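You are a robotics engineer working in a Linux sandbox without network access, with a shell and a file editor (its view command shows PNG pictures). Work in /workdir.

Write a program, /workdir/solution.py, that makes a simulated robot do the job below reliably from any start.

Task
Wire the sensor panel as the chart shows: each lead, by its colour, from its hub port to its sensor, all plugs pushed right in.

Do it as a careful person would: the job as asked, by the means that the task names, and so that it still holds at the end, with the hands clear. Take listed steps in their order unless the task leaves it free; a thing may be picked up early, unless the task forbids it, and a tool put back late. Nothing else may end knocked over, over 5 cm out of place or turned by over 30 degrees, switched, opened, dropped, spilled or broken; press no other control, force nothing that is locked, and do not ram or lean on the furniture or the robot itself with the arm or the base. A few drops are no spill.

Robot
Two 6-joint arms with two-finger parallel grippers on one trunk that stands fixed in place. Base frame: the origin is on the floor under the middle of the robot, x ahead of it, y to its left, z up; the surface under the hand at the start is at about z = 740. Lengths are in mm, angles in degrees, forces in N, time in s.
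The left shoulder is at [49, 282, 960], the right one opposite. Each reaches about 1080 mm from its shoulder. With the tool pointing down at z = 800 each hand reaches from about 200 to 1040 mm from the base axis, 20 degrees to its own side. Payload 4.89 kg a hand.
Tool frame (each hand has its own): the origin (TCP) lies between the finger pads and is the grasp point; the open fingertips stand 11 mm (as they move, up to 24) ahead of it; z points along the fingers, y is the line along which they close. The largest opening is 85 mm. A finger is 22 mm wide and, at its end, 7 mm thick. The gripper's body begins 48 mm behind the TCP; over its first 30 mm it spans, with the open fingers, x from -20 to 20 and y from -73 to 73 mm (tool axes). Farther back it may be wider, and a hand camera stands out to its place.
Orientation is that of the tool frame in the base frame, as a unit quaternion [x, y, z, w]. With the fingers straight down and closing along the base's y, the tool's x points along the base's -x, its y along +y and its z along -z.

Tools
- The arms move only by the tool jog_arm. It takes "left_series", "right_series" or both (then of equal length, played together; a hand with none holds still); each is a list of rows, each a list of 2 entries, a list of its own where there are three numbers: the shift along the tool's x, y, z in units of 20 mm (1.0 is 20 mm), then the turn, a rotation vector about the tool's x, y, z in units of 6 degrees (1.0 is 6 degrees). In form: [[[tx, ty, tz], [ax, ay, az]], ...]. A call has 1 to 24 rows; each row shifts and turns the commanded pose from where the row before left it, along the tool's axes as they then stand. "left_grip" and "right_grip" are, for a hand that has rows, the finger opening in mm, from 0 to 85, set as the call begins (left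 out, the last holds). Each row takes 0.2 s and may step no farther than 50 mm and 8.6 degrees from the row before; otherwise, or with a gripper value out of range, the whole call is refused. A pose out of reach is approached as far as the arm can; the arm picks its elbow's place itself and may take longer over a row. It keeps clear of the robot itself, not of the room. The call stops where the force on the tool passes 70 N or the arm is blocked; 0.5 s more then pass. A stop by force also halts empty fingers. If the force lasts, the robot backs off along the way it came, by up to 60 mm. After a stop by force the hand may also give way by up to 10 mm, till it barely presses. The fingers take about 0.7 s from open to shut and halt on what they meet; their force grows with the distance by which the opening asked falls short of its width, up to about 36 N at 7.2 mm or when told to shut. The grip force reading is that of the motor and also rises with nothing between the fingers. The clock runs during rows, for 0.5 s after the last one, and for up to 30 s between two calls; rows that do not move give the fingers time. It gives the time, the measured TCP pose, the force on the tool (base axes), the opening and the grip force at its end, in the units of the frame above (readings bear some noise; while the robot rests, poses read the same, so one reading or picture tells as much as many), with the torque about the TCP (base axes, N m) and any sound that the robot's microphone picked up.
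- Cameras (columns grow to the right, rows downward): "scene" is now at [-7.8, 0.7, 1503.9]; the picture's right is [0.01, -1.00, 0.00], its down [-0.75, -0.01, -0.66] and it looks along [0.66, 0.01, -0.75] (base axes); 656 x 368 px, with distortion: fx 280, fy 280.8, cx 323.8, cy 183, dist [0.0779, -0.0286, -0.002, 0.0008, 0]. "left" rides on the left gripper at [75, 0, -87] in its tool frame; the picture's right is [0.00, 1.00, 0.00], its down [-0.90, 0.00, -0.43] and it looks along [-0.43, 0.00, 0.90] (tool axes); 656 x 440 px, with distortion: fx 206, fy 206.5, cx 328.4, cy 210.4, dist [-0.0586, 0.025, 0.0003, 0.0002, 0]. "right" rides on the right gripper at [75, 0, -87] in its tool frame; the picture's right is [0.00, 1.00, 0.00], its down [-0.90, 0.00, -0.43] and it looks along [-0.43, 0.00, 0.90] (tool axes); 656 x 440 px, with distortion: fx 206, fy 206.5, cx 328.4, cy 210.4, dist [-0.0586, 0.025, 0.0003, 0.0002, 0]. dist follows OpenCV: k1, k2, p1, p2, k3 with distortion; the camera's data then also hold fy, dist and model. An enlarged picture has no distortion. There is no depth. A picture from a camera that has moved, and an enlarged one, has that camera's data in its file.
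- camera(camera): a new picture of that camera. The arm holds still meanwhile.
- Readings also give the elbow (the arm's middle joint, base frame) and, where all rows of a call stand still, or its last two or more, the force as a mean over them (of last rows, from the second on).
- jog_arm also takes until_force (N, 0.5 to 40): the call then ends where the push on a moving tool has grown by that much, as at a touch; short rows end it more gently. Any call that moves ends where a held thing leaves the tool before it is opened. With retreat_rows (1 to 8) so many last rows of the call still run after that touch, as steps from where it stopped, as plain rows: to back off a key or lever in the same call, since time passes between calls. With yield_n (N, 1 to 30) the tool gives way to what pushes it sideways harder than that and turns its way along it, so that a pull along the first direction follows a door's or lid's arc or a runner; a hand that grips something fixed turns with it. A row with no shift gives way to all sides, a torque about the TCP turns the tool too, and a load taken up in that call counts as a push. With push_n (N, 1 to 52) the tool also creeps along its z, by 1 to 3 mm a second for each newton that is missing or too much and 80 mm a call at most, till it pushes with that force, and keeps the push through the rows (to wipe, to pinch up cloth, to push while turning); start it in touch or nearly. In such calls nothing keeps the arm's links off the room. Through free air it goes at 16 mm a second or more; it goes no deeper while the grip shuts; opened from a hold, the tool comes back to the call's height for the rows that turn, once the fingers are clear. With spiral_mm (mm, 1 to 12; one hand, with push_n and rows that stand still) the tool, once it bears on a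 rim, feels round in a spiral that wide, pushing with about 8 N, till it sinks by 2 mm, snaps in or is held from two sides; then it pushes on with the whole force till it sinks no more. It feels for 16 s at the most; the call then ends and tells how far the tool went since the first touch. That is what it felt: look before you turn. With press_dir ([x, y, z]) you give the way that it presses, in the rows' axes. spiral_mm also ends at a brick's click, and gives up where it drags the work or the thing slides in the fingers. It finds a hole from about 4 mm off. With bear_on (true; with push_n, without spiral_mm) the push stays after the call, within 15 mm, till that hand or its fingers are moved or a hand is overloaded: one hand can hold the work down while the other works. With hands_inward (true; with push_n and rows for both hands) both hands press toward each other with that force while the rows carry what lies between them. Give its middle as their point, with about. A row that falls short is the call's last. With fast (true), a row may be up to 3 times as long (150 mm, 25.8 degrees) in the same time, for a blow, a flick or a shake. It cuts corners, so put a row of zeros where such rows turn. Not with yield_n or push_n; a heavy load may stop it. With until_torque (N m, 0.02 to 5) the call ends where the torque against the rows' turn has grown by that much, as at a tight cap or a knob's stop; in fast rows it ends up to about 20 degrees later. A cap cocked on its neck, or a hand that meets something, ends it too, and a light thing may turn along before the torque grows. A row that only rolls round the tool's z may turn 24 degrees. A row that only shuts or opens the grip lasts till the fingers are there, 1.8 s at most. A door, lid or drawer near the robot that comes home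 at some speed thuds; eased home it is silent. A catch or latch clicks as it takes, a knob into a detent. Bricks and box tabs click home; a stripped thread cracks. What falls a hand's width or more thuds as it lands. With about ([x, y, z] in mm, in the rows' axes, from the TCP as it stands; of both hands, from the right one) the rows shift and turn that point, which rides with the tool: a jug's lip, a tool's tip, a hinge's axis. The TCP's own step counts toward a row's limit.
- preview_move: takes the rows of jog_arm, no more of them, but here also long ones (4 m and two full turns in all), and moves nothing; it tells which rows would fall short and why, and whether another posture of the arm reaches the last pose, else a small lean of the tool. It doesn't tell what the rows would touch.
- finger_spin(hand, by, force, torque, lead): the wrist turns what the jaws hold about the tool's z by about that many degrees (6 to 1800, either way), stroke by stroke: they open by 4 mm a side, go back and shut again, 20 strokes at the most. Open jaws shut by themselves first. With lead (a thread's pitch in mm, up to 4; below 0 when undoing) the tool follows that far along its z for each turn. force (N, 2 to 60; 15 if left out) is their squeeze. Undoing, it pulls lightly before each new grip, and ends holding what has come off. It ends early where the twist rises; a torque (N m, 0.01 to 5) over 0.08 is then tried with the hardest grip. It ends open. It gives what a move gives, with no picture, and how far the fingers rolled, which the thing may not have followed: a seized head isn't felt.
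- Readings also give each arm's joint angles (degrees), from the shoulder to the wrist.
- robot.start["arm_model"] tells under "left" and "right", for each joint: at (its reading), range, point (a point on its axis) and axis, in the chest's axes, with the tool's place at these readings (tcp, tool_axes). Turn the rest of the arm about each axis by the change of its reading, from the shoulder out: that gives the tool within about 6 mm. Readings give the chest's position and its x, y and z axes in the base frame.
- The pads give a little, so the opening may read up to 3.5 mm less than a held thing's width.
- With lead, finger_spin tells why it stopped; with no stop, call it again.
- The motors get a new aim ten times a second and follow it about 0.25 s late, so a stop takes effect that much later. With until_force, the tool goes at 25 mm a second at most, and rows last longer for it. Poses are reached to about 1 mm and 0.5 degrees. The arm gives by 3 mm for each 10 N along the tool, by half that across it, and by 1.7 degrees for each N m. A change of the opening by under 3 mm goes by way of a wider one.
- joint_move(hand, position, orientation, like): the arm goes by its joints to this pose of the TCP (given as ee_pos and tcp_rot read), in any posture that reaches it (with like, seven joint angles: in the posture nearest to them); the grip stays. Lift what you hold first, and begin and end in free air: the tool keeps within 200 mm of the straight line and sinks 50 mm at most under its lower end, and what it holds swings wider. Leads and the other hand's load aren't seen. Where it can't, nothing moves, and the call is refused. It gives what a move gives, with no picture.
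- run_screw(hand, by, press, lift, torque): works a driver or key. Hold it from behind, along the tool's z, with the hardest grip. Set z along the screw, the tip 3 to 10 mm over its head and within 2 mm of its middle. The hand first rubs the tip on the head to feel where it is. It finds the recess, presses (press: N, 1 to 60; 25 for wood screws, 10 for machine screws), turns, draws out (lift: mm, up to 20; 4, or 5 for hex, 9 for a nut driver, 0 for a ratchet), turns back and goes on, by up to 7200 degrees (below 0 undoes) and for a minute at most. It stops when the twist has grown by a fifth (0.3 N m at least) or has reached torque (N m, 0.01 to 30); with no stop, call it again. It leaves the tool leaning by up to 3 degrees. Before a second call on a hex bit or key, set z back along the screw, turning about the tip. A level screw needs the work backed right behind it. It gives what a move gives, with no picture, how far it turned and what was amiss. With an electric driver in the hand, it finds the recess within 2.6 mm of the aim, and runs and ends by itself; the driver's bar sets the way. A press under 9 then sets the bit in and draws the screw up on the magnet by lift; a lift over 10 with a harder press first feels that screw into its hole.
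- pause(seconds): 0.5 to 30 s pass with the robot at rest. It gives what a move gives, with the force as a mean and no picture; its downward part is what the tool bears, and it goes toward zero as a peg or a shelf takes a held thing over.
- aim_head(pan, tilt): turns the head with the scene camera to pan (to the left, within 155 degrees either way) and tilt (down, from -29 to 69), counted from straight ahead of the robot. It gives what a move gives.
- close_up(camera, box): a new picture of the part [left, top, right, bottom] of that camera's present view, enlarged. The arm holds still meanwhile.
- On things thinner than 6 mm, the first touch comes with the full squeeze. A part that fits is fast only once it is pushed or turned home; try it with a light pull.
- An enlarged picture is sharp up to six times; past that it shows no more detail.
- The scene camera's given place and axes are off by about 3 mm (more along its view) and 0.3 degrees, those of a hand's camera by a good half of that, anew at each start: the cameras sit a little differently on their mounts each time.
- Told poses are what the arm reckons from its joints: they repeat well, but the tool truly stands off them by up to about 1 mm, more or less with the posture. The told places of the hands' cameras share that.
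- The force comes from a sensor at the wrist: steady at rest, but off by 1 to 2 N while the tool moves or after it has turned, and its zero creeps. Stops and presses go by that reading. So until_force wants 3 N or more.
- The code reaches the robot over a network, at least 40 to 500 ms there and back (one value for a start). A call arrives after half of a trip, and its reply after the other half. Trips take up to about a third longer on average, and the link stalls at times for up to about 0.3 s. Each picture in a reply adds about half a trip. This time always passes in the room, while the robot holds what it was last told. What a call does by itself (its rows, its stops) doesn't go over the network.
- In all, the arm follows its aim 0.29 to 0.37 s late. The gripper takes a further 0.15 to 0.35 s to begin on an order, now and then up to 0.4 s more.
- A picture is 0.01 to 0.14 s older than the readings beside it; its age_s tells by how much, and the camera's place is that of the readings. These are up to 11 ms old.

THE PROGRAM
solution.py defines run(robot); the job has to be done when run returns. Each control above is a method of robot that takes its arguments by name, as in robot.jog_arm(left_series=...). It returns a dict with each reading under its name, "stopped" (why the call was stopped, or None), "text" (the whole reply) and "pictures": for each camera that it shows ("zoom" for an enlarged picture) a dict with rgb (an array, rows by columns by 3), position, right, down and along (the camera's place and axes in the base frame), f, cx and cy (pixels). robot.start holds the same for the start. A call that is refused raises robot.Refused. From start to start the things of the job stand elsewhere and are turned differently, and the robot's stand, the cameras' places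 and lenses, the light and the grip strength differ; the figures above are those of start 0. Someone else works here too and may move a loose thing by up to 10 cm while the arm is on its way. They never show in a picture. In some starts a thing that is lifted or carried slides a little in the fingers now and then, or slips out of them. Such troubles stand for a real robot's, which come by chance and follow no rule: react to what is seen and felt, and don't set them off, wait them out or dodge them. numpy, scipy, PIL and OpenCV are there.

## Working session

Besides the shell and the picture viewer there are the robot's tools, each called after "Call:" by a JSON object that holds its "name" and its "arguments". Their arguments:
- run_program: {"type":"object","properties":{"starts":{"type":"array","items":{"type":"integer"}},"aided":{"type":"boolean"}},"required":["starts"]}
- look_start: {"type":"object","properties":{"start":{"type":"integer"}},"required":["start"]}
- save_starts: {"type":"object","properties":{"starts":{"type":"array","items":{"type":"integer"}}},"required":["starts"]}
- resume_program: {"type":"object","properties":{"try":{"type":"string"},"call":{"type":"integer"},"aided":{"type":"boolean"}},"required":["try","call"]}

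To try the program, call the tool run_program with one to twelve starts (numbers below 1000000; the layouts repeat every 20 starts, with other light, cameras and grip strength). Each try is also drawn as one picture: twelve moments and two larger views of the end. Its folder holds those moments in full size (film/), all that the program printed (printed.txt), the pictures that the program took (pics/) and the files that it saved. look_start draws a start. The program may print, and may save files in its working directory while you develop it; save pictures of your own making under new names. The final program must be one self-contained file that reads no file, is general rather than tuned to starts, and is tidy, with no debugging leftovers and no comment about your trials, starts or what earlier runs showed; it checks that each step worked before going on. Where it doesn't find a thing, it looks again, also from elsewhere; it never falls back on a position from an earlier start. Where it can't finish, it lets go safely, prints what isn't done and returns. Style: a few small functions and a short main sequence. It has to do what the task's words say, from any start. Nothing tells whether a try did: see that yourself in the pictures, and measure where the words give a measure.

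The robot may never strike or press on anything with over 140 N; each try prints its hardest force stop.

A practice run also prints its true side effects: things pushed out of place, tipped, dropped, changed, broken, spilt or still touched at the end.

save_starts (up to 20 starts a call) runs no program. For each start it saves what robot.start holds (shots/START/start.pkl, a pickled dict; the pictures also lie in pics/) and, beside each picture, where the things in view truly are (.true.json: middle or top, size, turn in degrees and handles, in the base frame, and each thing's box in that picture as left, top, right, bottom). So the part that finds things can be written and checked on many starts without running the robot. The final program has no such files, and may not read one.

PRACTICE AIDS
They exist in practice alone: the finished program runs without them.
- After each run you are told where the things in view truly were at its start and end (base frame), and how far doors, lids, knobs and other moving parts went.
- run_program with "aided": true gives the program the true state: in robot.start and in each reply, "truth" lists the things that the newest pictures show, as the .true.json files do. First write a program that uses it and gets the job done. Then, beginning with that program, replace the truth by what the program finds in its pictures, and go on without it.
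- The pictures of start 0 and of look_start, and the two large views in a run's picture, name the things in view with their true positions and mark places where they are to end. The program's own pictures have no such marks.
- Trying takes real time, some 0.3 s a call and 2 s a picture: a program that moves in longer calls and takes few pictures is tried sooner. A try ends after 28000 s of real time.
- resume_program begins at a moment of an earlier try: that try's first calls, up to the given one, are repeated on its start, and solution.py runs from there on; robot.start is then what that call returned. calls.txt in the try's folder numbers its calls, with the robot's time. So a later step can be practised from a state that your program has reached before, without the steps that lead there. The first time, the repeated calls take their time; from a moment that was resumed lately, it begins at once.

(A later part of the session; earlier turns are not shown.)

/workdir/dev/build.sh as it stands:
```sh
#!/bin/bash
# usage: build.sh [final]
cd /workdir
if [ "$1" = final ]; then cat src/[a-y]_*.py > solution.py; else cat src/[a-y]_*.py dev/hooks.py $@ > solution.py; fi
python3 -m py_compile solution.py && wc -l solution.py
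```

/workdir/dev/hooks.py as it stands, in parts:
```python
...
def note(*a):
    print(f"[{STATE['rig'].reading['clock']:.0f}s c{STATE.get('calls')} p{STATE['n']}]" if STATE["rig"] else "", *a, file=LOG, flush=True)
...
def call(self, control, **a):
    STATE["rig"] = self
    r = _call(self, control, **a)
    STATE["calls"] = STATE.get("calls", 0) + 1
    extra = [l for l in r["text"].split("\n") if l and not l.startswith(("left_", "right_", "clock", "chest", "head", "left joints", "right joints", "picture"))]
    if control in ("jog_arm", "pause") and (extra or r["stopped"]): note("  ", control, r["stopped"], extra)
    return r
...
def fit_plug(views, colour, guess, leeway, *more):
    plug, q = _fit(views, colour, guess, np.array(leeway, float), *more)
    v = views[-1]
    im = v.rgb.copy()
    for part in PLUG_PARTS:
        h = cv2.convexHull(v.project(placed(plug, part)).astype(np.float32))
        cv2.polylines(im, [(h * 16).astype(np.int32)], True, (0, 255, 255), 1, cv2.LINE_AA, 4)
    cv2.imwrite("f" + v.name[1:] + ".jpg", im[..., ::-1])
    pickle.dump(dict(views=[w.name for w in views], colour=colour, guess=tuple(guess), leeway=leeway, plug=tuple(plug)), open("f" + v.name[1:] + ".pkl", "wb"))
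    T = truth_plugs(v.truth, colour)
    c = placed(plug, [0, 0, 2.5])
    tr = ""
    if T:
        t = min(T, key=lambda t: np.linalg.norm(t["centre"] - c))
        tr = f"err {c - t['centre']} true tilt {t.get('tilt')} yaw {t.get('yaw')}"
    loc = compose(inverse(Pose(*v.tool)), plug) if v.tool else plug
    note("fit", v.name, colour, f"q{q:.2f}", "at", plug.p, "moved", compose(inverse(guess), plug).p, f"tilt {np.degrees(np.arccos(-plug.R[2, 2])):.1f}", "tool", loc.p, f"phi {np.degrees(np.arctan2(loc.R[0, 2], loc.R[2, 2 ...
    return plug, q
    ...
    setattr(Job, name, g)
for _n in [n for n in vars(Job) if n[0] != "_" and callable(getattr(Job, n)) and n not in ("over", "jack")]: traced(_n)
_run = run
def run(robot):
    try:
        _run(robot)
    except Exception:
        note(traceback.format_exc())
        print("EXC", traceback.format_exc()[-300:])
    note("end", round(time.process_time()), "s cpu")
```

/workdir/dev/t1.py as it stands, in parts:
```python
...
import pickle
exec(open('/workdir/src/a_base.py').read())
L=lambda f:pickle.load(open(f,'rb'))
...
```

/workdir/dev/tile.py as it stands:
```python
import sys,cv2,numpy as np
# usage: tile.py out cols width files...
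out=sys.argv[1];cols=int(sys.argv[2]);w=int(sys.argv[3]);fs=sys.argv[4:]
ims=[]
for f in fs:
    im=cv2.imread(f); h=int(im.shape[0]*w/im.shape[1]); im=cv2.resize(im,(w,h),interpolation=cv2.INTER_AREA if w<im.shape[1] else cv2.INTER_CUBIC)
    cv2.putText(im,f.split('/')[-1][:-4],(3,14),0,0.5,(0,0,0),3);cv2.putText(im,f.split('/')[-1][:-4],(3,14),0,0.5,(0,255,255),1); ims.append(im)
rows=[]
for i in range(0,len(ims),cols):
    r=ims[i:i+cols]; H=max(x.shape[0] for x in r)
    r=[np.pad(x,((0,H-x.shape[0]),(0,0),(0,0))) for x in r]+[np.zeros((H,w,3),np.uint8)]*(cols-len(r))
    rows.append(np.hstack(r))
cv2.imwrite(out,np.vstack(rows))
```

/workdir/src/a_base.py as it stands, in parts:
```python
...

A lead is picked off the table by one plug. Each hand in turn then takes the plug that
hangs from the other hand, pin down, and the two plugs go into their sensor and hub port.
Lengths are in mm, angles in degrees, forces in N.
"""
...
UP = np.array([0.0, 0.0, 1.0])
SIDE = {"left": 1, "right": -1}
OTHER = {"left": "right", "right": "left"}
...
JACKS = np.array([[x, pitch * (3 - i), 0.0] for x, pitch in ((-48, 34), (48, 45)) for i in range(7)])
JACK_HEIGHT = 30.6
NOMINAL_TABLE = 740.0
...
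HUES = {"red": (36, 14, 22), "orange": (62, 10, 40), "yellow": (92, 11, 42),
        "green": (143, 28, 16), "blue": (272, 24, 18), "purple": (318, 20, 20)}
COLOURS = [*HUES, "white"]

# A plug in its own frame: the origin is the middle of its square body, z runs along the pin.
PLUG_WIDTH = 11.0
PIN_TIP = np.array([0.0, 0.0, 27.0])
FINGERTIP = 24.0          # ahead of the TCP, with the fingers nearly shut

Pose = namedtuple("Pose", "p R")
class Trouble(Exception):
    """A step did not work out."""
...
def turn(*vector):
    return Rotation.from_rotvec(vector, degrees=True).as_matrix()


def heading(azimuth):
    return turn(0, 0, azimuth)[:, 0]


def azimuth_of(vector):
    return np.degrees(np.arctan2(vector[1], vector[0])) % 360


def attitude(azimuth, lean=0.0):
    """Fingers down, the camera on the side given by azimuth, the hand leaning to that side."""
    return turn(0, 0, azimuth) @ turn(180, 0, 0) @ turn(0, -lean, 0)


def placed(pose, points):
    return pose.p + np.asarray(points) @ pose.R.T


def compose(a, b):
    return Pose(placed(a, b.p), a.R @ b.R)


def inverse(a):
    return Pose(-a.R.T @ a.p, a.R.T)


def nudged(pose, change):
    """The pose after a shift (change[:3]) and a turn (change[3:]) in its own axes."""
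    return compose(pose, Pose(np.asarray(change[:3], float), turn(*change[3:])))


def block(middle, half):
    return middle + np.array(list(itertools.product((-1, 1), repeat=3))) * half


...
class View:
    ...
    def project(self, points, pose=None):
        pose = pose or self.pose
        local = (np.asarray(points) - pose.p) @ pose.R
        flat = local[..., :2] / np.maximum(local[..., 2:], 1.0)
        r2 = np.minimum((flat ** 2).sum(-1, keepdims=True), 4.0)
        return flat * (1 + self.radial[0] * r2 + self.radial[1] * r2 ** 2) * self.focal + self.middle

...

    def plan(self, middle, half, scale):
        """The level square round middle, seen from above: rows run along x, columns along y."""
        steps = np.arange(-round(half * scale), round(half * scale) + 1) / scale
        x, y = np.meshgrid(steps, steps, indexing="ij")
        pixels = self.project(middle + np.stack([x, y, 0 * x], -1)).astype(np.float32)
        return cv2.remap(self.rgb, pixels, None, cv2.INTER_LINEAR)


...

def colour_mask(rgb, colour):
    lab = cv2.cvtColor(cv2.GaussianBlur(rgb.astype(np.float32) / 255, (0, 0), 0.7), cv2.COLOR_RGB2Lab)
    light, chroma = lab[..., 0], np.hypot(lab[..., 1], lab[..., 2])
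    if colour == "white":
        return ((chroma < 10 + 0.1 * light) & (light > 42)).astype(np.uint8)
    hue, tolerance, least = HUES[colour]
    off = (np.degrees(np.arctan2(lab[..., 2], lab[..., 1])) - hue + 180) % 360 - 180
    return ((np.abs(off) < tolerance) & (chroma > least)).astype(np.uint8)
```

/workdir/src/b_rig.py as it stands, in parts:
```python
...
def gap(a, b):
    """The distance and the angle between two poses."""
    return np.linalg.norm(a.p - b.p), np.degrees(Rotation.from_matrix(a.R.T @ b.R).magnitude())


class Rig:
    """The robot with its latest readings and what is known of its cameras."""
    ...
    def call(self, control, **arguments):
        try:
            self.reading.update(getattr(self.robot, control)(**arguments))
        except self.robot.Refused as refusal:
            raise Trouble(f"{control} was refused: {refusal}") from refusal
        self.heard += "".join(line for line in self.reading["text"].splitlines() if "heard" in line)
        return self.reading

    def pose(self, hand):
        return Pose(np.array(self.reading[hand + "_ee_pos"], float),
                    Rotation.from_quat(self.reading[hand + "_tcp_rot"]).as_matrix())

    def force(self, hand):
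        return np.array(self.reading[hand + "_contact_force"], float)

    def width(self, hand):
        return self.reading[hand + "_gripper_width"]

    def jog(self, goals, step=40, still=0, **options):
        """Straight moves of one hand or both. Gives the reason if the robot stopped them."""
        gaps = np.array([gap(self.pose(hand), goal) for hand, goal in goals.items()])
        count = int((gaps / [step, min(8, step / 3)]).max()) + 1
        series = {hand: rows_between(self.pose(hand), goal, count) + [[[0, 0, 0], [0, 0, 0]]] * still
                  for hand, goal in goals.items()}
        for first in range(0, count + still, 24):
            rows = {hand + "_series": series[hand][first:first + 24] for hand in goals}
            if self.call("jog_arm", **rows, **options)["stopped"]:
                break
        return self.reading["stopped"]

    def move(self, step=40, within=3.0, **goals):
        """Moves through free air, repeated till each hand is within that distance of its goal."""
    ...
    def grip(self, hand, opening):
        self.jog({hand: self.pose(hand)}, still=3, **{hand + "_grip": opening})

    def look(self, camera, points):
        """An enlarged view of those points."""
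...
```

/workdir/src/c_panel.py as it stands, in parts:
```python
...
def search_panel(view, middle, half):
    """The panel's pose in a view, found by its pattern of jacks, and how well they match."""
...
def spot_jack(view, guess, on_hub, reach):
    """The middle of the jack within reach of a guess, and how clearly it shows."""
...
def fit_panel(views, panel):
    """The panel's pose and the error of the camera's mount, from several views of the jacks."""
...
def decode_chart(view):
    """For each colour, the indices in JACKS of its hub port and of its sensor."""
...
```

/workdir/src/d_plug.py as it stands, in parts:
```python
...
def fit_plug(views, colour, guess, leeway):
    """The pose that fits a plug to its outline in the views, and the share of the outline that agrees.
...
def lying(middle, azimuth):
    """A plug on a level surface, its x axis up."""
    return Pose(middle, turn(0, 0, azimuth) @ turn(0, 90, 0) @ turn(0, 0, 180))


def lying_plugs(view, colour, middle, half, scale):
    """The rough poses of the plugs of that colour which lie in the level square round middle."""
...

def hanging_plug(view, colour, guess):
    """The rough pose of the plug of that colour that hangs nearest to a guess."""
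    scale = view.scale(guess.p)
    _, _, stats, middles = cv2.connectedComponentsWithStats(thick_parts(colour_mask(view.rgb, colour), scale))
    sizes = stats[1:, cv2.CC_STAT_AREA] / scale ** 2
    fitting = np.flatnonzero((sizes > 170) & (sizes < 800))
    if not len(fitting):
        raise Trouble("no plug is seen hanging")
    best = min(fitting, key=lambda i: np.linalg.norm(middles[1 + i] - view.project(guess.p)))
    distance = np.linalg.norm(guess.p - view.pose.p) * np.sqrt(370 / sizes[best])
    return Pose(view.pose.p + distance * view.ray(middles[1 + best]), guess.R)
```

```bash
cd /workdir && grep -v '^  File\|^    \|> take\|> check' runs/016_start0/log.txt | cut -c1-400 | tail -n +12 | head -50
```

```text
[72s c51 p18] fit v018_left yellow q0.95 at [ 592.6 -390.7  803.8] moved [ 1.5 -0.   2.8] tilt 0.9 tool [-53.4 -13.8 102. ] phi 42.4 err [ 1.5 -1.7 -0.7] true tilt 3 yaw -55.0
[78s c56 p19] fit v019_left yellow q0.96 at [ 590.9 -388.6  804.5] moved [ 2.6  0.3 -0.7] tilt 0.9 tool [-25.   -0.6  39.9] phi 42.2 err [-0.1  0.4  0. ] true tilt 3 yaw -55.0
[80s c58 p20] fit v020_left yellow q0.95 at [ 591.5 -389.2  804.1] moved [-0.8  0.1  0.4] tilt 0.6 tool [-0.6  0.4 19.6] phi 41.5 err [ 0.5 -0.1 -0.4] true tilt 3 yaw -55.0
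[82s c59 p20] width 11.5 [ 2.9 -1.1  3.2]
[82s c60 p21] fit v021_left yellow q0.53 at [ 591.3 -389.4  803.9] moved [-0.2  0.   0.1] tilt 1.2 tool [-0.7  0.  19.7] phi 42.3 err [ 0.3  0.6 -0.6] true tilt 3 yaw -55.0
[91s c63 p21] > insert right yellow 7
[92s c65 p22] fit v022_right yellow q0.70 at [700.3  51.5 813.7] moved [ 0.3 -0.5  1.4] tilt 0.2 tool [-4.8 -0.5 24.4] phi 41.9 err [ 0.3  0.5 -0.8] true tilt 1 yaw 150.0
[92s c66 p23] jack [0.9 1.4 0. ] 1.12
[100s c71 p24]    jog_arm stopped in row 2 (right hand): it sank and bears again, or is held from two sides; the commanded pose is now the measured one ['the right tool went since the first touch: [-0.5, -0.9, -7.1]', 'heard: snap', 'stopped in row 2 (right hand): it sank and bears again, or is held from two sides; the commanded pose is now the measured one']
[100s c71 p24] tip [  0.8   0.5 -14.5] [-1.8  2.2  2.5] heard: snap
[111s c77 p25] > insert left yellow 1
[112s c79 p26] fit v026_left yellow q0.43 at [599.7  -9.2 816.9] moved [ 0.5 -0.6 -0.6] tilt 0.5 tool [-0.6 -0.6 18.7] phi 41.7 err [-0.3 -0.2  0.4] true tilt 3 yaw -19.0
[112s c80 p27] jack [0.2 0.2 0. ] 1.69
[121s c85 p28]    jog_arm stopped in row 2 (left hand): it sank and bears again, or is held from two sides; the commanded pose is now the measured one ['the left tool went since the first touch: [-1.5, 0.0, -6.9]', 'heard: snap', 'stopped in row 2 (left hand): it sank and bears again, or is held from two sides; the commanded pose is now the measured one']
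[121s c85 p28] tip [  0.5  -0.8 -13.7] [ 1.9 -2.6  3.3] heard: snap
[129s c91 p30] > wire red
[129s c91 p30] > find red
[129s c93 p32] > pick right red
[137s c97 p33] fit v033_right red q0.95 at [ 525.3 -376.9  745.1] moved [-0.1 -0.   2.7] tilt 89.9 tool [-66.9   0.1  75.4] phi 42.0 err [-0.1 -0.2  0.1] true tilt 90 yaw 74.0
[143s c102 p34] fit v034_right red q0.95 at [ 525.4 -376.8  744.8] moved [-0.3  0.1 -0.1] tilt 89.8 tool [-32.1   0.2  47.1] phi 41.8 err [-0.1 -0.1 -0.2] true tilt 90 yaw 74.0
[144s c104 p35] fit v035_right red q0.95 at [ 525.3 -377.   744.9] moved [ 0.1 -0.2 -0. ] tilt 89.9 tool [-5.6  0.1 23.3] phi 42.1 err [-0.1 -0.4 -0.1] true tilt 90 yaw 74.0
[147s c105 p35] width 10.9 [-1.  -1.3  1. ]
[147s c106 p36] fit v036_right red q1.00 at [ 524.9 -377.5  744.1] moved [-0.8 -0.5  0.4] tilt 91.9 tool [-5.9 -0.5 24.1] phi 44.3 err [-0.6 -0.8 -1.9] true tilt 90 yaw 74.0
[151s c108 p36] > hand_over right red
[154s c110 p37] fit v037_right red q0.87 at [ 545.2 -431.7 1024.6] moved [-0.3 -0.6  1. ] tilt 58.7 tool [-5.1 -0.6 24.3] phi 43.4 err [ 0.7 -0.2 -1.7] true tilt 58 yaw 134.0
[166s c116 p38] fit v038_left red q0.95 at [ 593.7 -394.1  804.8] moved [2.4 0.4 2.6] tilt 0.2 tool [-56.9 -13.1 103.9] phi 42.3 err [ 0.7 -0.1  0.3] true tilt 3 yaw -58.0
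[172s c121 p39] fit v039_left red q0.95 at [ 594.8 -395.2  804.5] moved [-1.6  0.   0.3] tilt 0.5 tool [-27.6   0.3  43.9] phi 41.4 err [ 1.9 -1.2  0. ] true tilt 3 yaw -58.0
[176s c125 p40] fit v040_left red q0.96 at [ 592.3 -393.   805.1] moved [ 3.3 -0.3 -0.6] tilt 1.2 tool [ 2.5 -0.1 16. ] phi 41.3 err [-0.7  0.9  0.6] true tilt 3 yaw -58.0
[178s c126 p40] width 11.5 [ 2.5 -1.1  3.4]
[178s c127 p41] fit v041_left red q0.94 at [ 593.7 -392.7  805.3] moved [-1.4  0.2 -0.8] tilt 0.9 tool [ 1.   0.2 16.3] phi 41.9 err [-0.3  1.3  0.8] true tilt 3 yaw -58.0
[187s c130 p41] > insert right red 8
[188s c132 p42] fit v042_right red q0.84 at [697.8   7.  813.8] moved [ 0.3 -0.5  1.6] tilt 0.8 tool [-4.3 -0.5 24.3] phi 42.8 err [ 0.8  0.  -0.7] true tilt 1 yaw 150.0
[188s c133 p43] jack [0.6 0.6 0. ] 1.11
[194s c136 p44]    jog_arm stopped in row 2 (right hand): it sank and bears again, or is held from two sides; the commanded pose is now the measured one ['the right tool went since the first touch: [-0.3, -0.6, -6.9]', 'heard: snap', 'stopped in row 2 (right hand): it sank and bears again, or is held from two sides; the commanded pose is now the measured one']
[194s c136 p44] tip [  0.5   1.1 -14.5] [-0.5  1.2  3.2] heard: snap
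[205s c142 p45] > insert left red 3
[208s c145 p46] fit v046_left red q0.84 at [597.5 -76.  816.5] moved [-0.7  0.1 -1. ] tilt 0.3 tool [ 1.4  0.1 15.7] phi 41.7 err [-1.5  1.   1. ] true tilt 4 yaw -20.0
[208s c146 p47] jack [0.2 0.1 0. ] 1.73
[215s c150 p48]    jog_arm stopped in row 2 (left hand): it sank and bears again, or is held from two sides; the commanded pose is now the measured one ['the left tool went since the first touch: [-1.2, 0.2, -6.6]', 'heard: snap', 'stopped in row 2 (left hand): it sank and bears again, or is held from two sides; the commanded pose is now the measured one']
[215s c150 p48] tip [ -0.3   0.  -13.3] [ 1.4 -2.3  2.3] heard: snap
[224s c157 p50] > wire blue
[224s c157 p50] > find blue
[224s c159 p52] > pick left blue
[232s c163 p53] fit v053_left blue q0.95 at [488.8 180.2 745.8] moved [ 0.6 -0.2  2.4] tilt 90.1 tool [-65.8   3.4  75.5] phi 42.5 err [0.3 0.2 0.8] true tilt 90 yaw 90.0
[236s c166 p54] fit v054_left blue q0.95 at [488.6 180.3 745.6] moved [-0.2  0.1  0.2] tilt 90.0 tool [-31.3   0.5  47. ] phi 41.7 err [0.1 0.3 0.6] true tilt 90 yaw 90.0
[237s c168 p55] fit v055_left blue q0.97 at [488.3 180.  745. ] moved [-0.6 -0.3  0.2] tilt 90.0 tool [-5.9 -0.2 24.5] phi 42.1 err [-0.2  0.  -0. ] true tilt 90 yaw 90.0
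[239s c169 p55] width 10.9 [-2.6  3.  -1. ]
[239s c170 p56] fit v056_left blue q1.00 at [488.4 180.3 744.5] moved [-0.1 -0.1 -0.1] tilt 89.7 tool [-6.1 -0.1 24.5] phi 41.9 err [-0.1  0.3 -0.5] true tilt 90 yaw 90.0
[244s c172 p56] > hand_over left blue
[246s c174 p57] fit v057_left blue q0.77 at [ 578.1  275.7 1024.3] moved [0.3 0.1 0.8] tilt 57.7 tool [-5.2  0.1 24.9] phi 42.7 err [-0.3  0.1 -1. ] true tilt 57 yaw 45.0
```

```bash
cd /workdir && R=runs/016_start0; grep -v '^  File\|^    \|> take\|> check' $R/log.txt | cut -c1-250 | tail -n 26 | grep -v "jog_arm stopped in row 2"; ls $R/*scene.png | tail -n 5; python3 dev/tile.py dev/t.png 3 460 $R/v070_scene.png $R/v064_right.png $R/v065_right.png $R/v068_left.png $R/v069_left.png $R/film/11*.png
```

```text
[282s c197 p64] tip [ -1.3   0.1 -13.6] [-2.3  1.4  2.6] heard: snap
[291s c203 p65] > insert left blue 0
[295s c207 p66] fit v066_left blue q0.97 at [602.8  26.1 817.6] moved [-0.3  0.1 -1.6] tilt 0.4 tool [-7.2  0.1 23.5] phi 42.3 err [0.8 0.1 2.1] true tilt 1 yaw 80.0
[295s c208 p67] jack [0.4 0.1 0. ] 1.77
[303s c213 p68] tip [  1.9  -0.5 -12. ] [ 2.3 -2.   3.3] heard: snap
[311s c219 p70] > wire green
[311s c219 p70] > find green
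[311s c221 p72] > pick right green
[319s c225 p73] fit v073_right green q0.95 at [ 560.9 -327.1  745.2] moved [ 0.  -0.   2.6] tilt 89.9 tool [-67.3  -1.6  75. ] phi 41.8 
[322s c228 p74] fit v074_right green q0.95 at [ 560.9 -327.4  746. ] moved [ 0.8 -0.2 -0. ] tilt 89.8 tool [-31.    0.3  46.6] phi 42.0 
[324s c230 p75] fit v075_right green q0.96 at [ 560.8 -327.5  744.7] moved [-1.3 -0.1  0.1] tilt 90.0 tool [-6.6 -0.6 24.6] phi 42.0 
[327s c231 p75] width 10.9 [-0.7 -0.8  0.4]
[327s c232 p76] fit v076_right green q1.00 at [ 560.7 -327.2  744.4] moved [ 0.1 -0.4  0.1] tilt 89.9 tool [-6.5 -0.4 24.6] phi 42.0 
[331s c234 p76] > hand_over right green
[334s c236 p77] fit v077_right green q0.88 at [ 544.2 -431.6 1024.5] moved [ 0.1 -0.6  1.1] tilt 57.7 tool [-5.8 -0.6 25.3] phi 42.8 
[346s c241 p78] fit v078_left green q0.95 at [ 591.1 -391.6  803.7] moved [1.6 0.3 2.8] tilt 0.3 tool [-52.  -14.6 101.5] phi 42.5 
[351s c245 p79] fit v079_left green q0.94 at [ 591.  -392.   803.6] moved [-0.2 -0.3  0.1] tilt 1.5 tool [-26.1  -0.5  42.4] phi 40.4 
[354s c249 p80] fit v080_left green q0.96 at [ 588.2 -389.   804.6] moved [ 4.1  0.  -0.9] tilt 0.5 tool [ 2.4 -0.7 15.9] phi 43.5 
[357s c250 p80] width 11.5 [ 2.2 -0.3  2.9]
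[357s c251 p81] fit v081_left green q0.93 at [ 588.8 -388.8  804.6] moved [-0.7  0.4 -0. ] tilt 1.7 tool [ 1.9  0.4 16.4] phi 45.4 
[362s c253 p81]    jog_arm stopped in row 7 (right hand): the held thing left the tool; the commanded pose is now the measured one ['stopped in row 7 (right hand): the held thing left the tool; the commanded pose is now the measured one']
[362s c253 p81] Traceback (most recent call last):
<run_path>.Trouble: stopped in row 7 (right hand): the held thing left the tool; the commanded pose is now the measured one

[362s c253 p81] end 13 s cpu
runs/016_start0/v051_scene.png
runs/016_start0/v052_scene.png
runs/016_start0/v070_scene.png
runs/016_start0/v071_scene.png
runs/016_start0/v072_scene.png
```

View /workdir/dev/t.png

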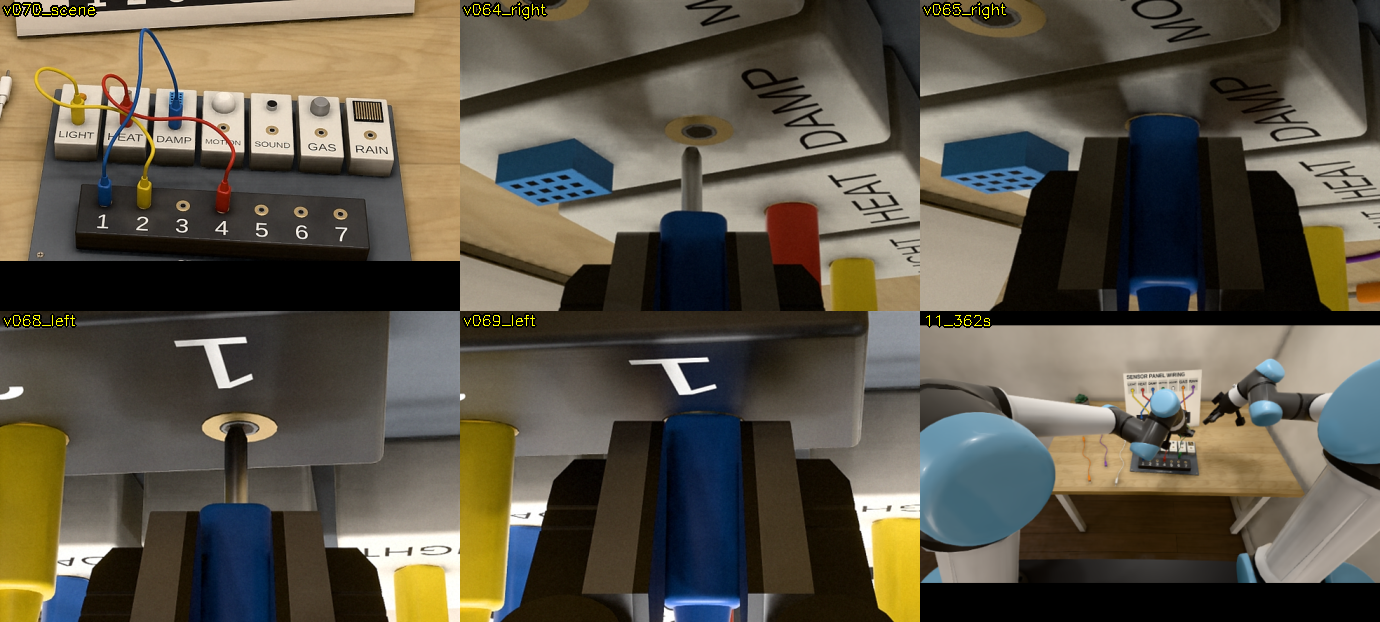

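```bash
cd /workdir
for s in 20 21 22 23 24 25 26 27; do cut -c1-330 runs/010_start$s/printed.txt; done; python3 - <<'E'
import pickle,glob
print(open('/workdir/runs/016_start0/calls.txt').read().split('\n')[248:256])
E
```

```text
42.8 2,20,90,w10.8 | 2,20,90,w10.8 | 3,20,90,w10.8 | 3,20,90,w10.8 | 3,20,90,w10.8 | 3,20,90,w10.8 | 2,20,90,w10.8 | 3,20,90,w10.8 | 3,20,90,w10.8 | 3,20,90,w10.8 | 3,20,90,w10.8 | 2,20,90,w10.8 | 3,20,90,w10.8
23.8 2,20,90,w10.9 | 1,20,90,w10.9 | 2,19,90,w10.9 | 2,19,90,w10.9 | 1,20,90,w10.9 | 1,20,90,w10.9 | 2,20,90,w10.9 | 1,19,90,w10.9 | 1,20,90,w10.9 | 2,19,90,w10.9 | 2,20,90,w10.9 | 2,19,90,w10.9 | 2,20,90,w10.9
31.9 2,19,90,w10.9 | 3,19,90,w10.9 stopped in row 2 (right hand): the held thing left the tool; the commanded pose is now the measured one | 2,20,90,w10.9heard: thud | 3,20,90,w10.9 | 1,20,90,w10.9 | 2,19,90,w10.9 | 2,20,90,w10.9 | 2,20,90,w10.9 | 2,20,90,w10.9 | 1,20,90,w10.9 | 2,20,90,w10.9 | 2,20,90,w10.9 | 2,20,90,w10.9
41.1 2,20,90,w10.9 | 3,20,90,w10.9 | 3,20,90,w10.9 | 3,20,90,w10.9 | 3,21,90,w10.9 | 3,20,91,w10.9 | 2,20,90,w10.9 | 3,20,90,w10.9 | 2,21,90,w10.9 | 4,20,91,w10.9 | 3,21,90,w10.9 | 2,20,91,w10.9 | 3,21,90,w10.9
39.3 3,19,90,w10.9 | 4,19,90,w10.9 | 4,19,90,w10.9 | 4,20,90,w10.9 | 3,19,90,w10.9 | 4,20,90,w10.9 | 4,20,90,w10.9 | 4,19,90,w10.9 | 3,20,90,w10.9 | 4,20,90,w10.9 | 4,19,90,w10.9 | 4,19,90,w10.9 | 4,20,90,w10.9
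39.4 3,19,90,w10.7 | 3,19,90,w10.7 | 3,20,90,w10.7 | 3,20,90,w10.7 | 3,20,90,w10.7 | 4,19,90,w10.7 | 3,20,90,w10.7 | 3,19,90,w10.7 | 3,21,90,w10.7 | 3,19,90,w10.7 | 3,20,90,w10.7 | 3,19,90,w10.7 | 3,20,90,w10.7
20.6 3,20,90,w10.8 | 3,20,90,w10.8 | 2,20,90,w10.8 | 3,20,90,w10.8 | 2,21,90,w10.8 | 3,20,90,w10.8 | 2,20,90,w10.8 | 3,19,90,w10.8 | 2,21,90,w10.8 | 2,20,90,w10.8 | 2,21,90,w10.8 | 2,20,90,w10.8 | 2,20,90,w10.8
31.6 3,20,90,w10.7 | 3,20,90,w10.7 | 3,20,90,w10.7 | 2,21,90,w10.7 | 3,20,90,w10.7 | 3,21,90,w10.7 | 2,21,90,w10.7 | 3,20,90,w10.7 | 3,21,90,w10.7 | 2,20,90,w10.7 | 2,21,90,w10.7 | 2,20,90,w10.7 | 2,20,90,w10.7
['249 354.6 s close_up', '250 356.9 s jog_arm', '251 357.0 s close_up', '252 359.7 s jog_arm', '253 361.6 s jog_arm', '']
```

```bash
cd /workdir && python3 - <<'E'
s=open('src/a_base.py').read()
s=s.replace('''A lead is picked off the table by one plug. Each hand in turn then takes the plug that
hangs from the other hand, pin down, and the two plugs go into their sensor and hub port.
''','''One hand picks a lead up by a plug, the other hand takes the plug that then hangs from it,
and the right hand plugs in at the sensor, the left one at the hub.
''')
s=s.replace('''FINGERTIP = 24.0          # ahead of the TCP, with the fingers nearly shut
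''','')
s=s.replace('''def colour_mask(rgb, colour):
    lab = cv2.cvtColor(cv2.GaussianBlur(rgb.astype(np.float32) / 255, (0, 0), 0.7), cv2.COLOR_RGB2Lab)
    light, chroma = lab[..., 0], np.hypot(lab[..., 1], lab[..., 2])
    if colour == "white":
        return ((chroma < 10 + 0.1 * light) & (light > 42)).astype(np.uint8)
    hue, tolerance, least = HUES[colour]
    off = (np.degrees(np.arctan2(lab[..., 2], lab[..., 1])) - hue + 180) % 360 - 180
    return ((np.abs(off) < tolerance) & (chroma > least)).astype(np.uint8)
''','''def colour_mask(rgb, colour):
    lab = cv2.cvtColor(cv2.GaussianBlur(rgb.astype(np.float32) / 255, (0, 0), 0.7), cv2.COLOR_RGB2Lab)
    light, chroma = lab[..., 0], np.hypot(lab[..., 1], lab[..., 2])
    if colour == "white":
        return ((chroma < 10 + 0.1 * light) & (light > 42)).astype(np.uint8)
    hue, tolerance, least = WOOD if colour == "wood" else HUES[colour]
    off = wrapped(np.degrees(np.arctan2(lab[..., 2], lab[..., 1])) - hue)
    return ((np.abs(off) < tolerance) & (chroma > least)).astype(np.uint8)
''')
s=s.replace('''COLOURS = [*HUES, "white"]
''','''COLOURS = [*HUES, "white"]
WOOD = (80, 20, 14)
''')
s=s.replace('''def heading(azimuth):''','''def wrapped(angle):
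    return (angle + 180) % 360 - 180


def heading(azimuth):''')
open('src/a_base.py','w').write(s)

s=open('src/d_plug.py').read()
s=s.replace('''def hanging_plug(''','''def clutter(view, plug, near, far):
    """The share of the table that is not bare, from near to far on both sides of a lying plug."""
    points = [[-3, side * y, z] for side in (-1, 1) for y in np.arange(near, far) for z in range(-14, 8)]
    bare = colour_mask(view.rgb, "wood") & ~colour_mask(view.rgb, "yellow") & ~colour_mask(view.rgb, "orange")
    return 1 - view.sample(bare, placed(plug, points)).mean()


def hanging_plug(''')
open('src/d_plug.py','w').write(s)

s=open('src/a_base.py').read()
s=s.replace('''    def plan(self, middle, half, scale):''','''    def sample(self, image, points):
        """What an image of this view's size shows at those points."""
        pixels = self.project(np.array(points, ndmin=3)).astype(np.float32)
        return cv2.remap(image, pixels, None, cv2.INTER_LINEAR)

    def plan(self, middle, half, scale):''')
s=s.replace('''        pixels = self.project(middle + np.stack([x, y, 0 * x], -1)).astype(np.float32)
        return cv2.remap(self.rgb, pixels, None, cv2.INTER_LINEAR)
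''','''        return self.sample(self.rgb, middle + np.stack([x, y, 0 * x], -1))
''')
open('src/a_base.py','w').write(s)

s=open('src/b_rig.py').read()
s=s.replace("still=3, **{hand","still=1, **{hand")
s=s.replace('''    def jog(self''','''    def wrist_turn(self, hand, azimuth):
        """The turn toward an azimuth that the wrist's range allows, for a hand that points down."""
        joint = self.reading[hand + "_joint angles"][-1]
        wanted = joint + SIDE[hand] * (azimuth - azimuth_of(self.pose(hand).R[:, 0]))
        return SIDE[hand] * (np.clip(wrapped(wanted), -165, 165) - joint)

    def jog(self''')
open('src/b_rig.py','w').write(s)
E
cat > src/e_job.py <<'E'


# ---------------------------------------------------------------- the job

# A plug is held at this angle to the fingers, so that its cable passes by the gripper's body.
LEAN = 42.0
DEEP_GRASP = Pose(np.array([0.0, 0.0, 19.0]), turn(0, LEAN, 0))
TABLE_GRASP = Pose(np.array([-5.5, 0.0, 23.7]), turn(0, LEAN, 0))

PLUGGING_AZIMUTH = {"left": 170, "right": 240}
APART = np.array([-80.0, 110.0, 0.0])      # from the right hand's plug to the left hand's, while both carry
WRIST_ROOM = 440.0                         # how far right of the panel the wall lets the wrist go


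def holding(point, azimuth, lean=LEAN, grasp=DEEP_GRASP):
    """The tool's pose that puts the middle of a held plug at that point."""
    axes = attitude(azimuth, lean)
    return Pose(point - axes @ grasp.p, axes)


def raised(pose, height):
    return Pose(pose.p + height * UP, pose.R)


def pitch_of(axes):
    """The angle about y from z to the z of these axes."""
    return np.degrees(np.arctan2(axes[0, 2], axes[2, 2]))


def plugging_hand(jack):
    return "left" if jack < 7 else "right"


class Job:
    def __init__(self, robot):
        self.rig = Rig(robot)
        self.middle = np.array([660.0, 20.0, NOMINAL_TABLE])     # of the panel, on the table
        self.panel = {}       # its pose as each arm reckons it
        self.chart = {}
        self.held = {}        # for each hand that holds a plug, the plug's pose in the tool frame
        self.filled = set()   # the jacks that have their plugs
        self.tried = []       # where plugs have been reached for

    # ---- looking round

    def park(self, *hands):
        self.rig.move(**{hand: Pose(np.array([480, self.middle[1] + 370 * SIDE[hand], 1100]), attitude(180))
                         for hand in hands})

    def survey(self):
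        """Finds the panel, has each hand measure it, and reads the chart."""
        rig, middle = self.rig, self.middle + JACK_HEIGHT * UP
        self.park(*SIDE)
        rough = search_panel(rig.look("scene", block(middle, [200, 320, 0])), middle, 330)[1]
        for hand, side in SIDE.items():
            views = []
            for y, z, azimuth, lean in ((110, 130, -50, 0), (-70, 150, 50, 0), (0, 130, 0, -20), (0, 90, 0, 25)):
                rig.move(**{hand: Pose(placed(rough, [0, y * side, z]), attitude(180 + azimuth * side, lean))})
                views.append(rig.look(hand, placed(rough, JACKS * 1.15)))
            self.panel[hand], rig.mount_error[hand] = fit_panel(views, rough)
            self.middle = self.panel[hand].p - JACK_HEIGHT * UP
            rig.move(**{hand: Pose(rig.pose(hand).p + 150 * UP, attitude(180))})
            self.park(hand)
        self.chart = decode_chart(rig.look("scene", placed(rough, block([290, 0, 120], [150, 290, 160]))))

    def find(self, colour):
        """The plug of that colour on the table that is best to pick up."""
        found = []
        for camera, side in (("scene", 1), ("scene", -1), *SIDE.items()):
            if camera in SIDE and found:
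                break
            middle = self.middle + [20, 340 * side, PLUG_WIDTH / 2]
            if camera in SIDE:
                self.rig.move(**{camera: Pose(middle + [-20, -20 * side, 260], attitude(180))})
            view = self.rig.look(camera, block(middle, [250, 210, 0]))
            found += [(self.pick_cost(view, plug), plug) for plug in lying_plugs(view, colour, middle, 280, 2)
                      if clutter(view, plug, 11, 24) < 0.7]
            if camera in SIDE:
                self.park(camera)
        if not found:
            raise Trouble("its plugs are not to be seen")
        return min(found, key=lambda entry: entry[0])[1]

    def pick_cost(self, view, plug):
        wrist = plug.p - 200 * plug.R[:, 2]
        tries = sum(np.linalg.norm(plug.p - place) < 25 for place in self.tried)
        note("cand", plug.p, round(azimuth_of(plug.R[:, 2])), round(clutter(view, plug, 10, 21), 2))
        return (plug.R[0, 2] + 20 * clutter(view, plug, 10, 21) + 4 * tries
                + 20 * (wrist[1] < self.middle[1] - WRIST_ROOM))

    # ---- taking hold

    def take(self, hand, colour, plug, axes, grasp, views, leeway):
        """Closes in on a plug from along the x of these axes, looking on the way, and grips it."""
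        rig = self.rig
        for distance in (35, 0, 0, 0):
            aim = Pose(plug.p + distance * axes[:, 0], axes @ turn(0, pitch_of(axes.T @ plug.R), 0))
            rig.move(step=15, within=0.6, **{hand: compose(aim, inverse(grasp))})
            if distance:
                rig.grip(hand, 23 if grasp is not DEEP_GRASP else 34)
            views = [views[-1], rig.look(hand, placed(plug, block(0, [8, 18, 32])))]
            plug, agreement = fit_plug(views, colour, plug, leeway)
            if agreement < 0.7:
                raise Trouble("the plug is not where it was")
            if np.linalg.norm(plug.p - aim.p) < 3:
                break
        seen = compose(inverse(rig.pose(hand)), plug)
        self.held[hand] = Pose(seen.p * [1, 0, 1], turn(0, pitch_of(seen.R), 0))
        rig.grip(hand, 0)
        note("width", rig.width(hand), rig.reading[hand + "_grip_force"])
        if not self.grips_plug(hand):
            raise Trouble("the fingers missed the plug")

    def grips_plug(self, hand):
        return hand in self.held and abs(self.rig.width(hand) - PLUG_WIDTH) < 3

    def check_hold(self, hand, colour):
        """Measures anew how the plug sits in the fingers."""
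        tool = self.rig.pose(hand)
        guess = compose(tool, self.held[hand])
        view = self.rig.look(hand, placed(guess, block([0, 0, 3], [8, 14, 34])))
        plug, agreement = fit_plug([view], colour, guess, [1.0, 0.5, 3, 1, 3, 1])
        seen = compose(inverse(tool), plug)
        if agreement > 0.4:
            self.held[hand] = Pose(seen.p * [1, 0, 1], turn(0, pitch_of(seen.R), 0))
        if not self.grips_plug(hand):
            raise Trouble("the plug has slipped")

    def pick(self, colour):
        """Lifts the lead off the table by one plug."""
        rig, plug = self.rig, self.find(colour)
        hand = "left" if plug.p[1] > self.middle[1] else "right"
        self.tried.append(plug.p)
        rig.move(**{hand: Pose(plug.p + 200 * UP, attitude(180))})
        swing = rig.wrist_turn(hand, azimuth_of(plug.R[:, 2]))
        rig.move(**{hand: Pose(plug.p + 170 * UP, attitude(180 + swing / 2))})
        rig.move(**{hand: holding(plug.p + 80 * UP, 180 + swing, LEAN - 90, TABLE_GRASP)})
        rig.grip(hand, 85)
        view = rig.look(hand, block(plug.p, [45, 45, 5]))
        near = lying_plugs(view, colour, plug.p, 50, 3)
        if not near:
            raise Trouble("the plug is not where it was")
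        leeway = [1.5, 10, 10, 15, 1.5, 3]
        plug = fit_plug([view], colour, min(near, key=lambda other: gap(other, plug)[0]), leeway)[0]
        note("clutter", round(clutter(view, plug, 7.5, 21), 2))
        azimuth = 180 + swing + np.clip(wrapped(azimuth_of(plug.R[:, 2]) - 180 - swing), -8, 8)
        self.take(hand, colour, plug, lying(plug.p, azimuth).R, TABLE_GRASP, [view], leeway)
        rig.move(step=15, **{hand: raised(rig.pose(hand), 40)})
        rig.move(step=25, **{hand: holding(plug.p - 100 * plug.R[:, 2] + 290 * UP, 180 + swing / 2, -15)})

    def site(self, hand):
        """Where the free plug is to hang from this hand: over the table, on the hand's own side."""
        return self.middle + [-30, 300 * SIDE[hand], 64]

    def take_other_end(self, colour):
        """The empty hand takes the plug that hangs from the other."""
        rig, (holder,) = self.rig, self.held
        taker, site = OTHER[holder], self.site(holder)
        upper, lower = 180 - 45 * SIDE[holder], 180 + 45 * SIDE[holder]
        rig.move(step=25, **{holder: holding(site + 63 * heading(upper) + 221 * UP, upper, -15, self.held[holder])})
        self.check_hold(holder, colour)
        rig.move(**{taker: holding(site + 130 * heading(lower) + 190 * UP, lower)})
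        rig.move(**{taker: holding(site + 90 * heading(lower) + 20 * UP, lower)})
        rig.grip(taker, 85)
        rig.call("pause", seconds=4)
        view = rig.look(taker, block(site, 55))
        leeway = [10, 10, 10, 3, 3, 8]
        plug = fit_plug([view], colour, hanging_plug(view, colour, Pose(site, attitude(lower))), leeway)[0]
        self.take(taker, colour, plug, attitude(lower), DEEP_GRASP, [view], leeway)
        middle = self.middle + [-30, 230 * SIDE[holder], 220]
        rig.move(step=25, left=holding(middle + APART / 2, 145, 30), right=holding(middle - APART / 2, 230, 20))

    # ---- plugging in

    def jack(self, index):
        return placed(self.panel[plugging_hand(index)], JACKS[index])

    def over(self, hand, point, height):
        """The tool's pose that holds its plug upright, with the tip that far over a point."""
        upright = Pose(point + (PIN_TIP[2] + height) * UP, attitude(PLUGGING_AZIMUTH[hand]))
        return compose(upright, inverse(self.held[hand]))

    def carry(self, sensor):
        """Both hands bring the lead over the sensor."""
        for right, left in ((170, 190), (45, 130)):
            self.rig.move(step=25, right=self.over("right", self.jack(sensor), right),
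                          left=holding(self.jack(sensor) + APART + left * UP, 150))

    def plug_in(self, colour, index):
        rig, hand, jack = self.rig, plugging_hand(index), self.jack(index)
        rig.move(step=25, **{hand: self.over(hand, jack, 45)})
        for _ in range(3):
            rig.move(step=15, **{hand: self.over(hand, jack, 18)})
            self.check_hold(hand, colour)
            seen, clarity = spot_jack(rig.look(hand, block(jack + 8 * UP, 18)), jack, index < 7, 4)
            note("jack", seen - jack, round(clarity, 2))
            hole = seen if clarity > 0.8 else jack
            rig.move(step=10, within=0.5, **{hand: self.over(hand, hole, 2.5)})
            rig.heard = ""
            rig.jog({hand: rig.pose(hand)}, still=1, push_n=18, spiral_mm=5, press_dir=self.held[hand].R[:, 2].tolist())
            tip = placed(compose(rig.pose(hand), self.held[hand]), PIN_TIP) - hole
            note("tip", tip, rig.force(hand), rig.heard)
            if "snap" in rig.heard and tip[2] < -10:
                self.filled.add(index)
                return self.let_go(hand)
        raise Trouble("the plug does not go in")

    def let_go(self, hand):
        """Opens the fingers, draws them back, and takes the hand out of the way."""
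        rig = self.rig
        rig.grip(hand, 20)
        self.held.pop(hand, None)
        rig.jog({hand: nudged(rig.pose(hand), [0, 0, -60, 0, 0, 0])}, step=15)
        self.withdraw(hand)

    def withdraw(self, hand):
        rig, tool = self.rig, self.rig.pose(hand)
        if tool.p[2] < self.middle[2] + 240:
            rig.move(**{hand: raised(tool, self.middle[2] + 250 - tool.p[2])})
        joint = rig.reading[hand + "_joint angles"][-1]
        if abs(joint) > 120:
            rig.move(**{hand: nudged(rig.pose(hand), [0, 0, 0, 0, 0, SIDE[hand] * joint / 2])})
        self.park(hand)

    def unplug(self, index):
        rig, hand = self.rig, plugging_hand(index)
        seated = holding(self.jack(index) + 14 * UP, PLUGGING_AZIMUTH[hand])
        rig.move(**{hand: raised(nudged(seated, [0, 0, -60, 0, 0, 0]), 170)})
        rig.grip(hand, 24)
        for back in (60, 0):
            rig.move(step=15, within=1, **{hand: nudged(seated, [0, 0, -back, 0, 0, 0])})
        self.held[hand] = DEEP_GRASP
        rig.grip(hand, 0)
        self.filled.remove(index)
        rig.jog({hand: raised(seated, 30)}, step=5)

    # ---- when something goes wrong

    def lift_clear(self, hand):
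        """Raises the lead off the panel by the one plug that is held."""
        tool = self.rig.pose(hand)
        self.rig.move(step=25, **{hand: raised(tool, self.middle[2] + 260 - tool.p[2])})
        over = np.array([*tool.p[:2], self.middle[2] + 400])
        self.rig.move(step=25, **{hand: Pose(over, attitude(180 - 45 * SIDE[hand], 10))})
        self.rig.move(step=25, **{hand: Pose(self.site(hand) + 300 * UP, attitude(180 - 45 * SIDE[hand]))})

    def lay_down(self, hand):
        """Lays the lead back on the table, stretched out."""
        site = self.site(hand) * [1, 1, 0] + self.middle[2] * UP
        for x, height, lean in ((90, 300, -15), (40, 190, -30), (-70, 70, -48), (-90, 14, -48)):
            self.rig.move(step=20, **{hand: holding(site + [x, 0, height], 180, lean, TABLE_GRASP)})
        self.let_go(hand)

    def recover(self, colour, start_over):
        """Leaves the lead either on the table or hanging from one hand."""
        self.rig.call("pause", seconds=2)
        lost = [hand for hand in SIDE if not self.grips_plug(hand)]
        plugged = [index for index in self.chart[colour] if index in self.filled]
        for hand in lost or ["left"]:
            self.let_go(hand)
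        if plugged:
            for hand in list(self.held):
                self.let_go(hand)
            self.unplug(plugged[0])
        for hand in list(self.held):
            self.lift_clear(hand)
            if start_over:
                self.lay_down(hand)

    def wire(self, colour):
        port, sensor = self.chart[colour]
        for attempt in range(8):
            try:
                if attempt:
                    self.recover(colour, start_over=attempt % 3 == 0)
                if not self.held:
                    self.pick(colour)
                self.take_other_end(colour)
                self.carry(sensor)
                self.plug_in(colour, sensor)
                self.plug_in(colour, port)
                return
            except Trouble as trouble:
                print(f"{colour} lead: {trouble}")
                note("TROUBLE", trouble)
        raise Trouble(f"the {colour} lead is not wired")


def run(robot):
    job = Job(robot)
    job.survey()
    for colour in sorted(job.chart, key=lambda colour: job.chart[colour][1]):
        job.wire(colour)
    job.rig.look("scene", block(job.middle + 70 * UP, [90, 190, 50]))
    print("done")
E
python3 - <<'E'
s=open('/workdir/dev/hooks.py').read()
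s=s.replace('''n not in ("over", "jack")''','''n not in ("over", "jack", "site", "pick_cost", "grips_plug", "park", "take", "check_hold", "withdraw")''')
s=s.replace('''f"tilt {np.degrees(np.arccos(-plug.R[2, 2])):.1f}",''','''f"tilt {np.degrees(np.arccos(-plug.R[2, 2])):.1f} yaw {azimuth_of(plug.R[:, 1]) % 90:.0f}",''')
s=s.replace('''yaw {t.get('yaw')}"''','''yaw {t.get('yaw', 0) % 90}"''')
s=s.replace('''note("  ", control, r["stopped"], extra)''','''note("  ", " | ".join(extra).replace("; the commanded pose is now the measured one", ""))''')
s=s.replace('''print("EXC", traceback.format_exc()[-300:])''','''print("EXC", traceback.format_exc().split("\\n")[-2])''')
open('/workdir/dev/hooks.py','w').write(s)
E
dev/build.sh
```

```text
796 solution.py
```

Call:
{"name": "run_program", "arguments": {"starts": [26], "aided": true}}

```text
start 26: the program ran to its end; ended at 793 s after 462 calls; force stops 0; side effects: sw white lead b is still touched; picture: runs/017_start26/film.png
truly, at the start (base frame, mm): blue sensor lead middle [678.0, 297.0, 742.0]; blue sensor plug middle [538.0, 298.0, 745.0], turned 89.0 degrees; blue sensor plug middle [817.0, 296.0, 745.0], turned -91.0 degrees; yellow sensor lead middle [657.0, -175.0, 742.0]; yellow sensor plug middle [517.0, -175.0, 745.0], turned 90.0 degrees; yellow sensor plug middle [796.0, -175.0, 745.0], turned -90.0 degrees; white sensor lead middle [655.0, 243.0, 742.0]; white sensor plug middle [516.0, 253.0, 745.0], turned 86.0 degrees; white sensor plug middle [795.0, 233.0, 745.0], turned -94.0 degrees; red sensor lead middle [720.0, -276.0, 742.0]; red sensor plug middle [581.0, -259.0, 745.0], turned 83.0 degrees; red sensor plug middle [858.0, -293.0, 745.0], turned -97.0 degrees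; purple sensor lead middle [751.0, 349.0, 742.0]; purple sensor plug middle [615.0, 319.0, 745.0], turned 102.0 degrees; purple sensor plug middle [888.0, 378.0, 745.0], turned -78.0 degrees; green sensor lead middle [742.0, -231.0, 742.0]
truly, at the end (base frame, mm): blue sensor lead middle [660.0, 100.0, 854.0]; blue sensor plug middle [600.0, 131.0, 782.0], turned 80.0 degrees; blue sensor plug middle [693.0, 70.0, 782.0], turned -124.0 degrees; yellow sensor lead middle [656.0, 145.0, 830.0]; yellow sensor plug middle [697.0, 160.0, 782.0], turned 151.0 degrees; yellow sensor plug middle [598.0, 97.0, 782.0], turned -12.0 degrees; white sensor lead middle [602.0, 337.0, 942.0]; white sensor plug middle [604.0, 334.0, 819.0], turned -144.0 degrees; white sensor plug middle [565.0, 373.0, 1025.0], turned 46.0 degrees; red sensor lead middle [649.0, 83.0, 828.0]; red sensor plug middle [695.0, 115.0, 782.0], turned 150.0 degrees; red sensor plug middle [595.0, 30.0, 782.0], turned -10.0 degrees; purple sensor lead middle [751.0, 349.0, 742.0]; purple sensor plug middle [615.0, 320.0, 745.0], turned 102.0 degrees; purple sensor plug middle [888.0, 378.0, 745.0], turned -78.0 degrees; green sensor lead middle [649.0, 9.0, 829.0]
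white lead: the plug is not where it was
white lead: the plug is not where it was
white lead: the plug is not where it was
white lead: the plug is not where it was
white lead: the plug is not where it was
white lead: the plug is not where it was
white lead: the plug is not where it was
white lead: the plug is not where it was
EXC <run_path>.Trouble: the white lead is not wired
```

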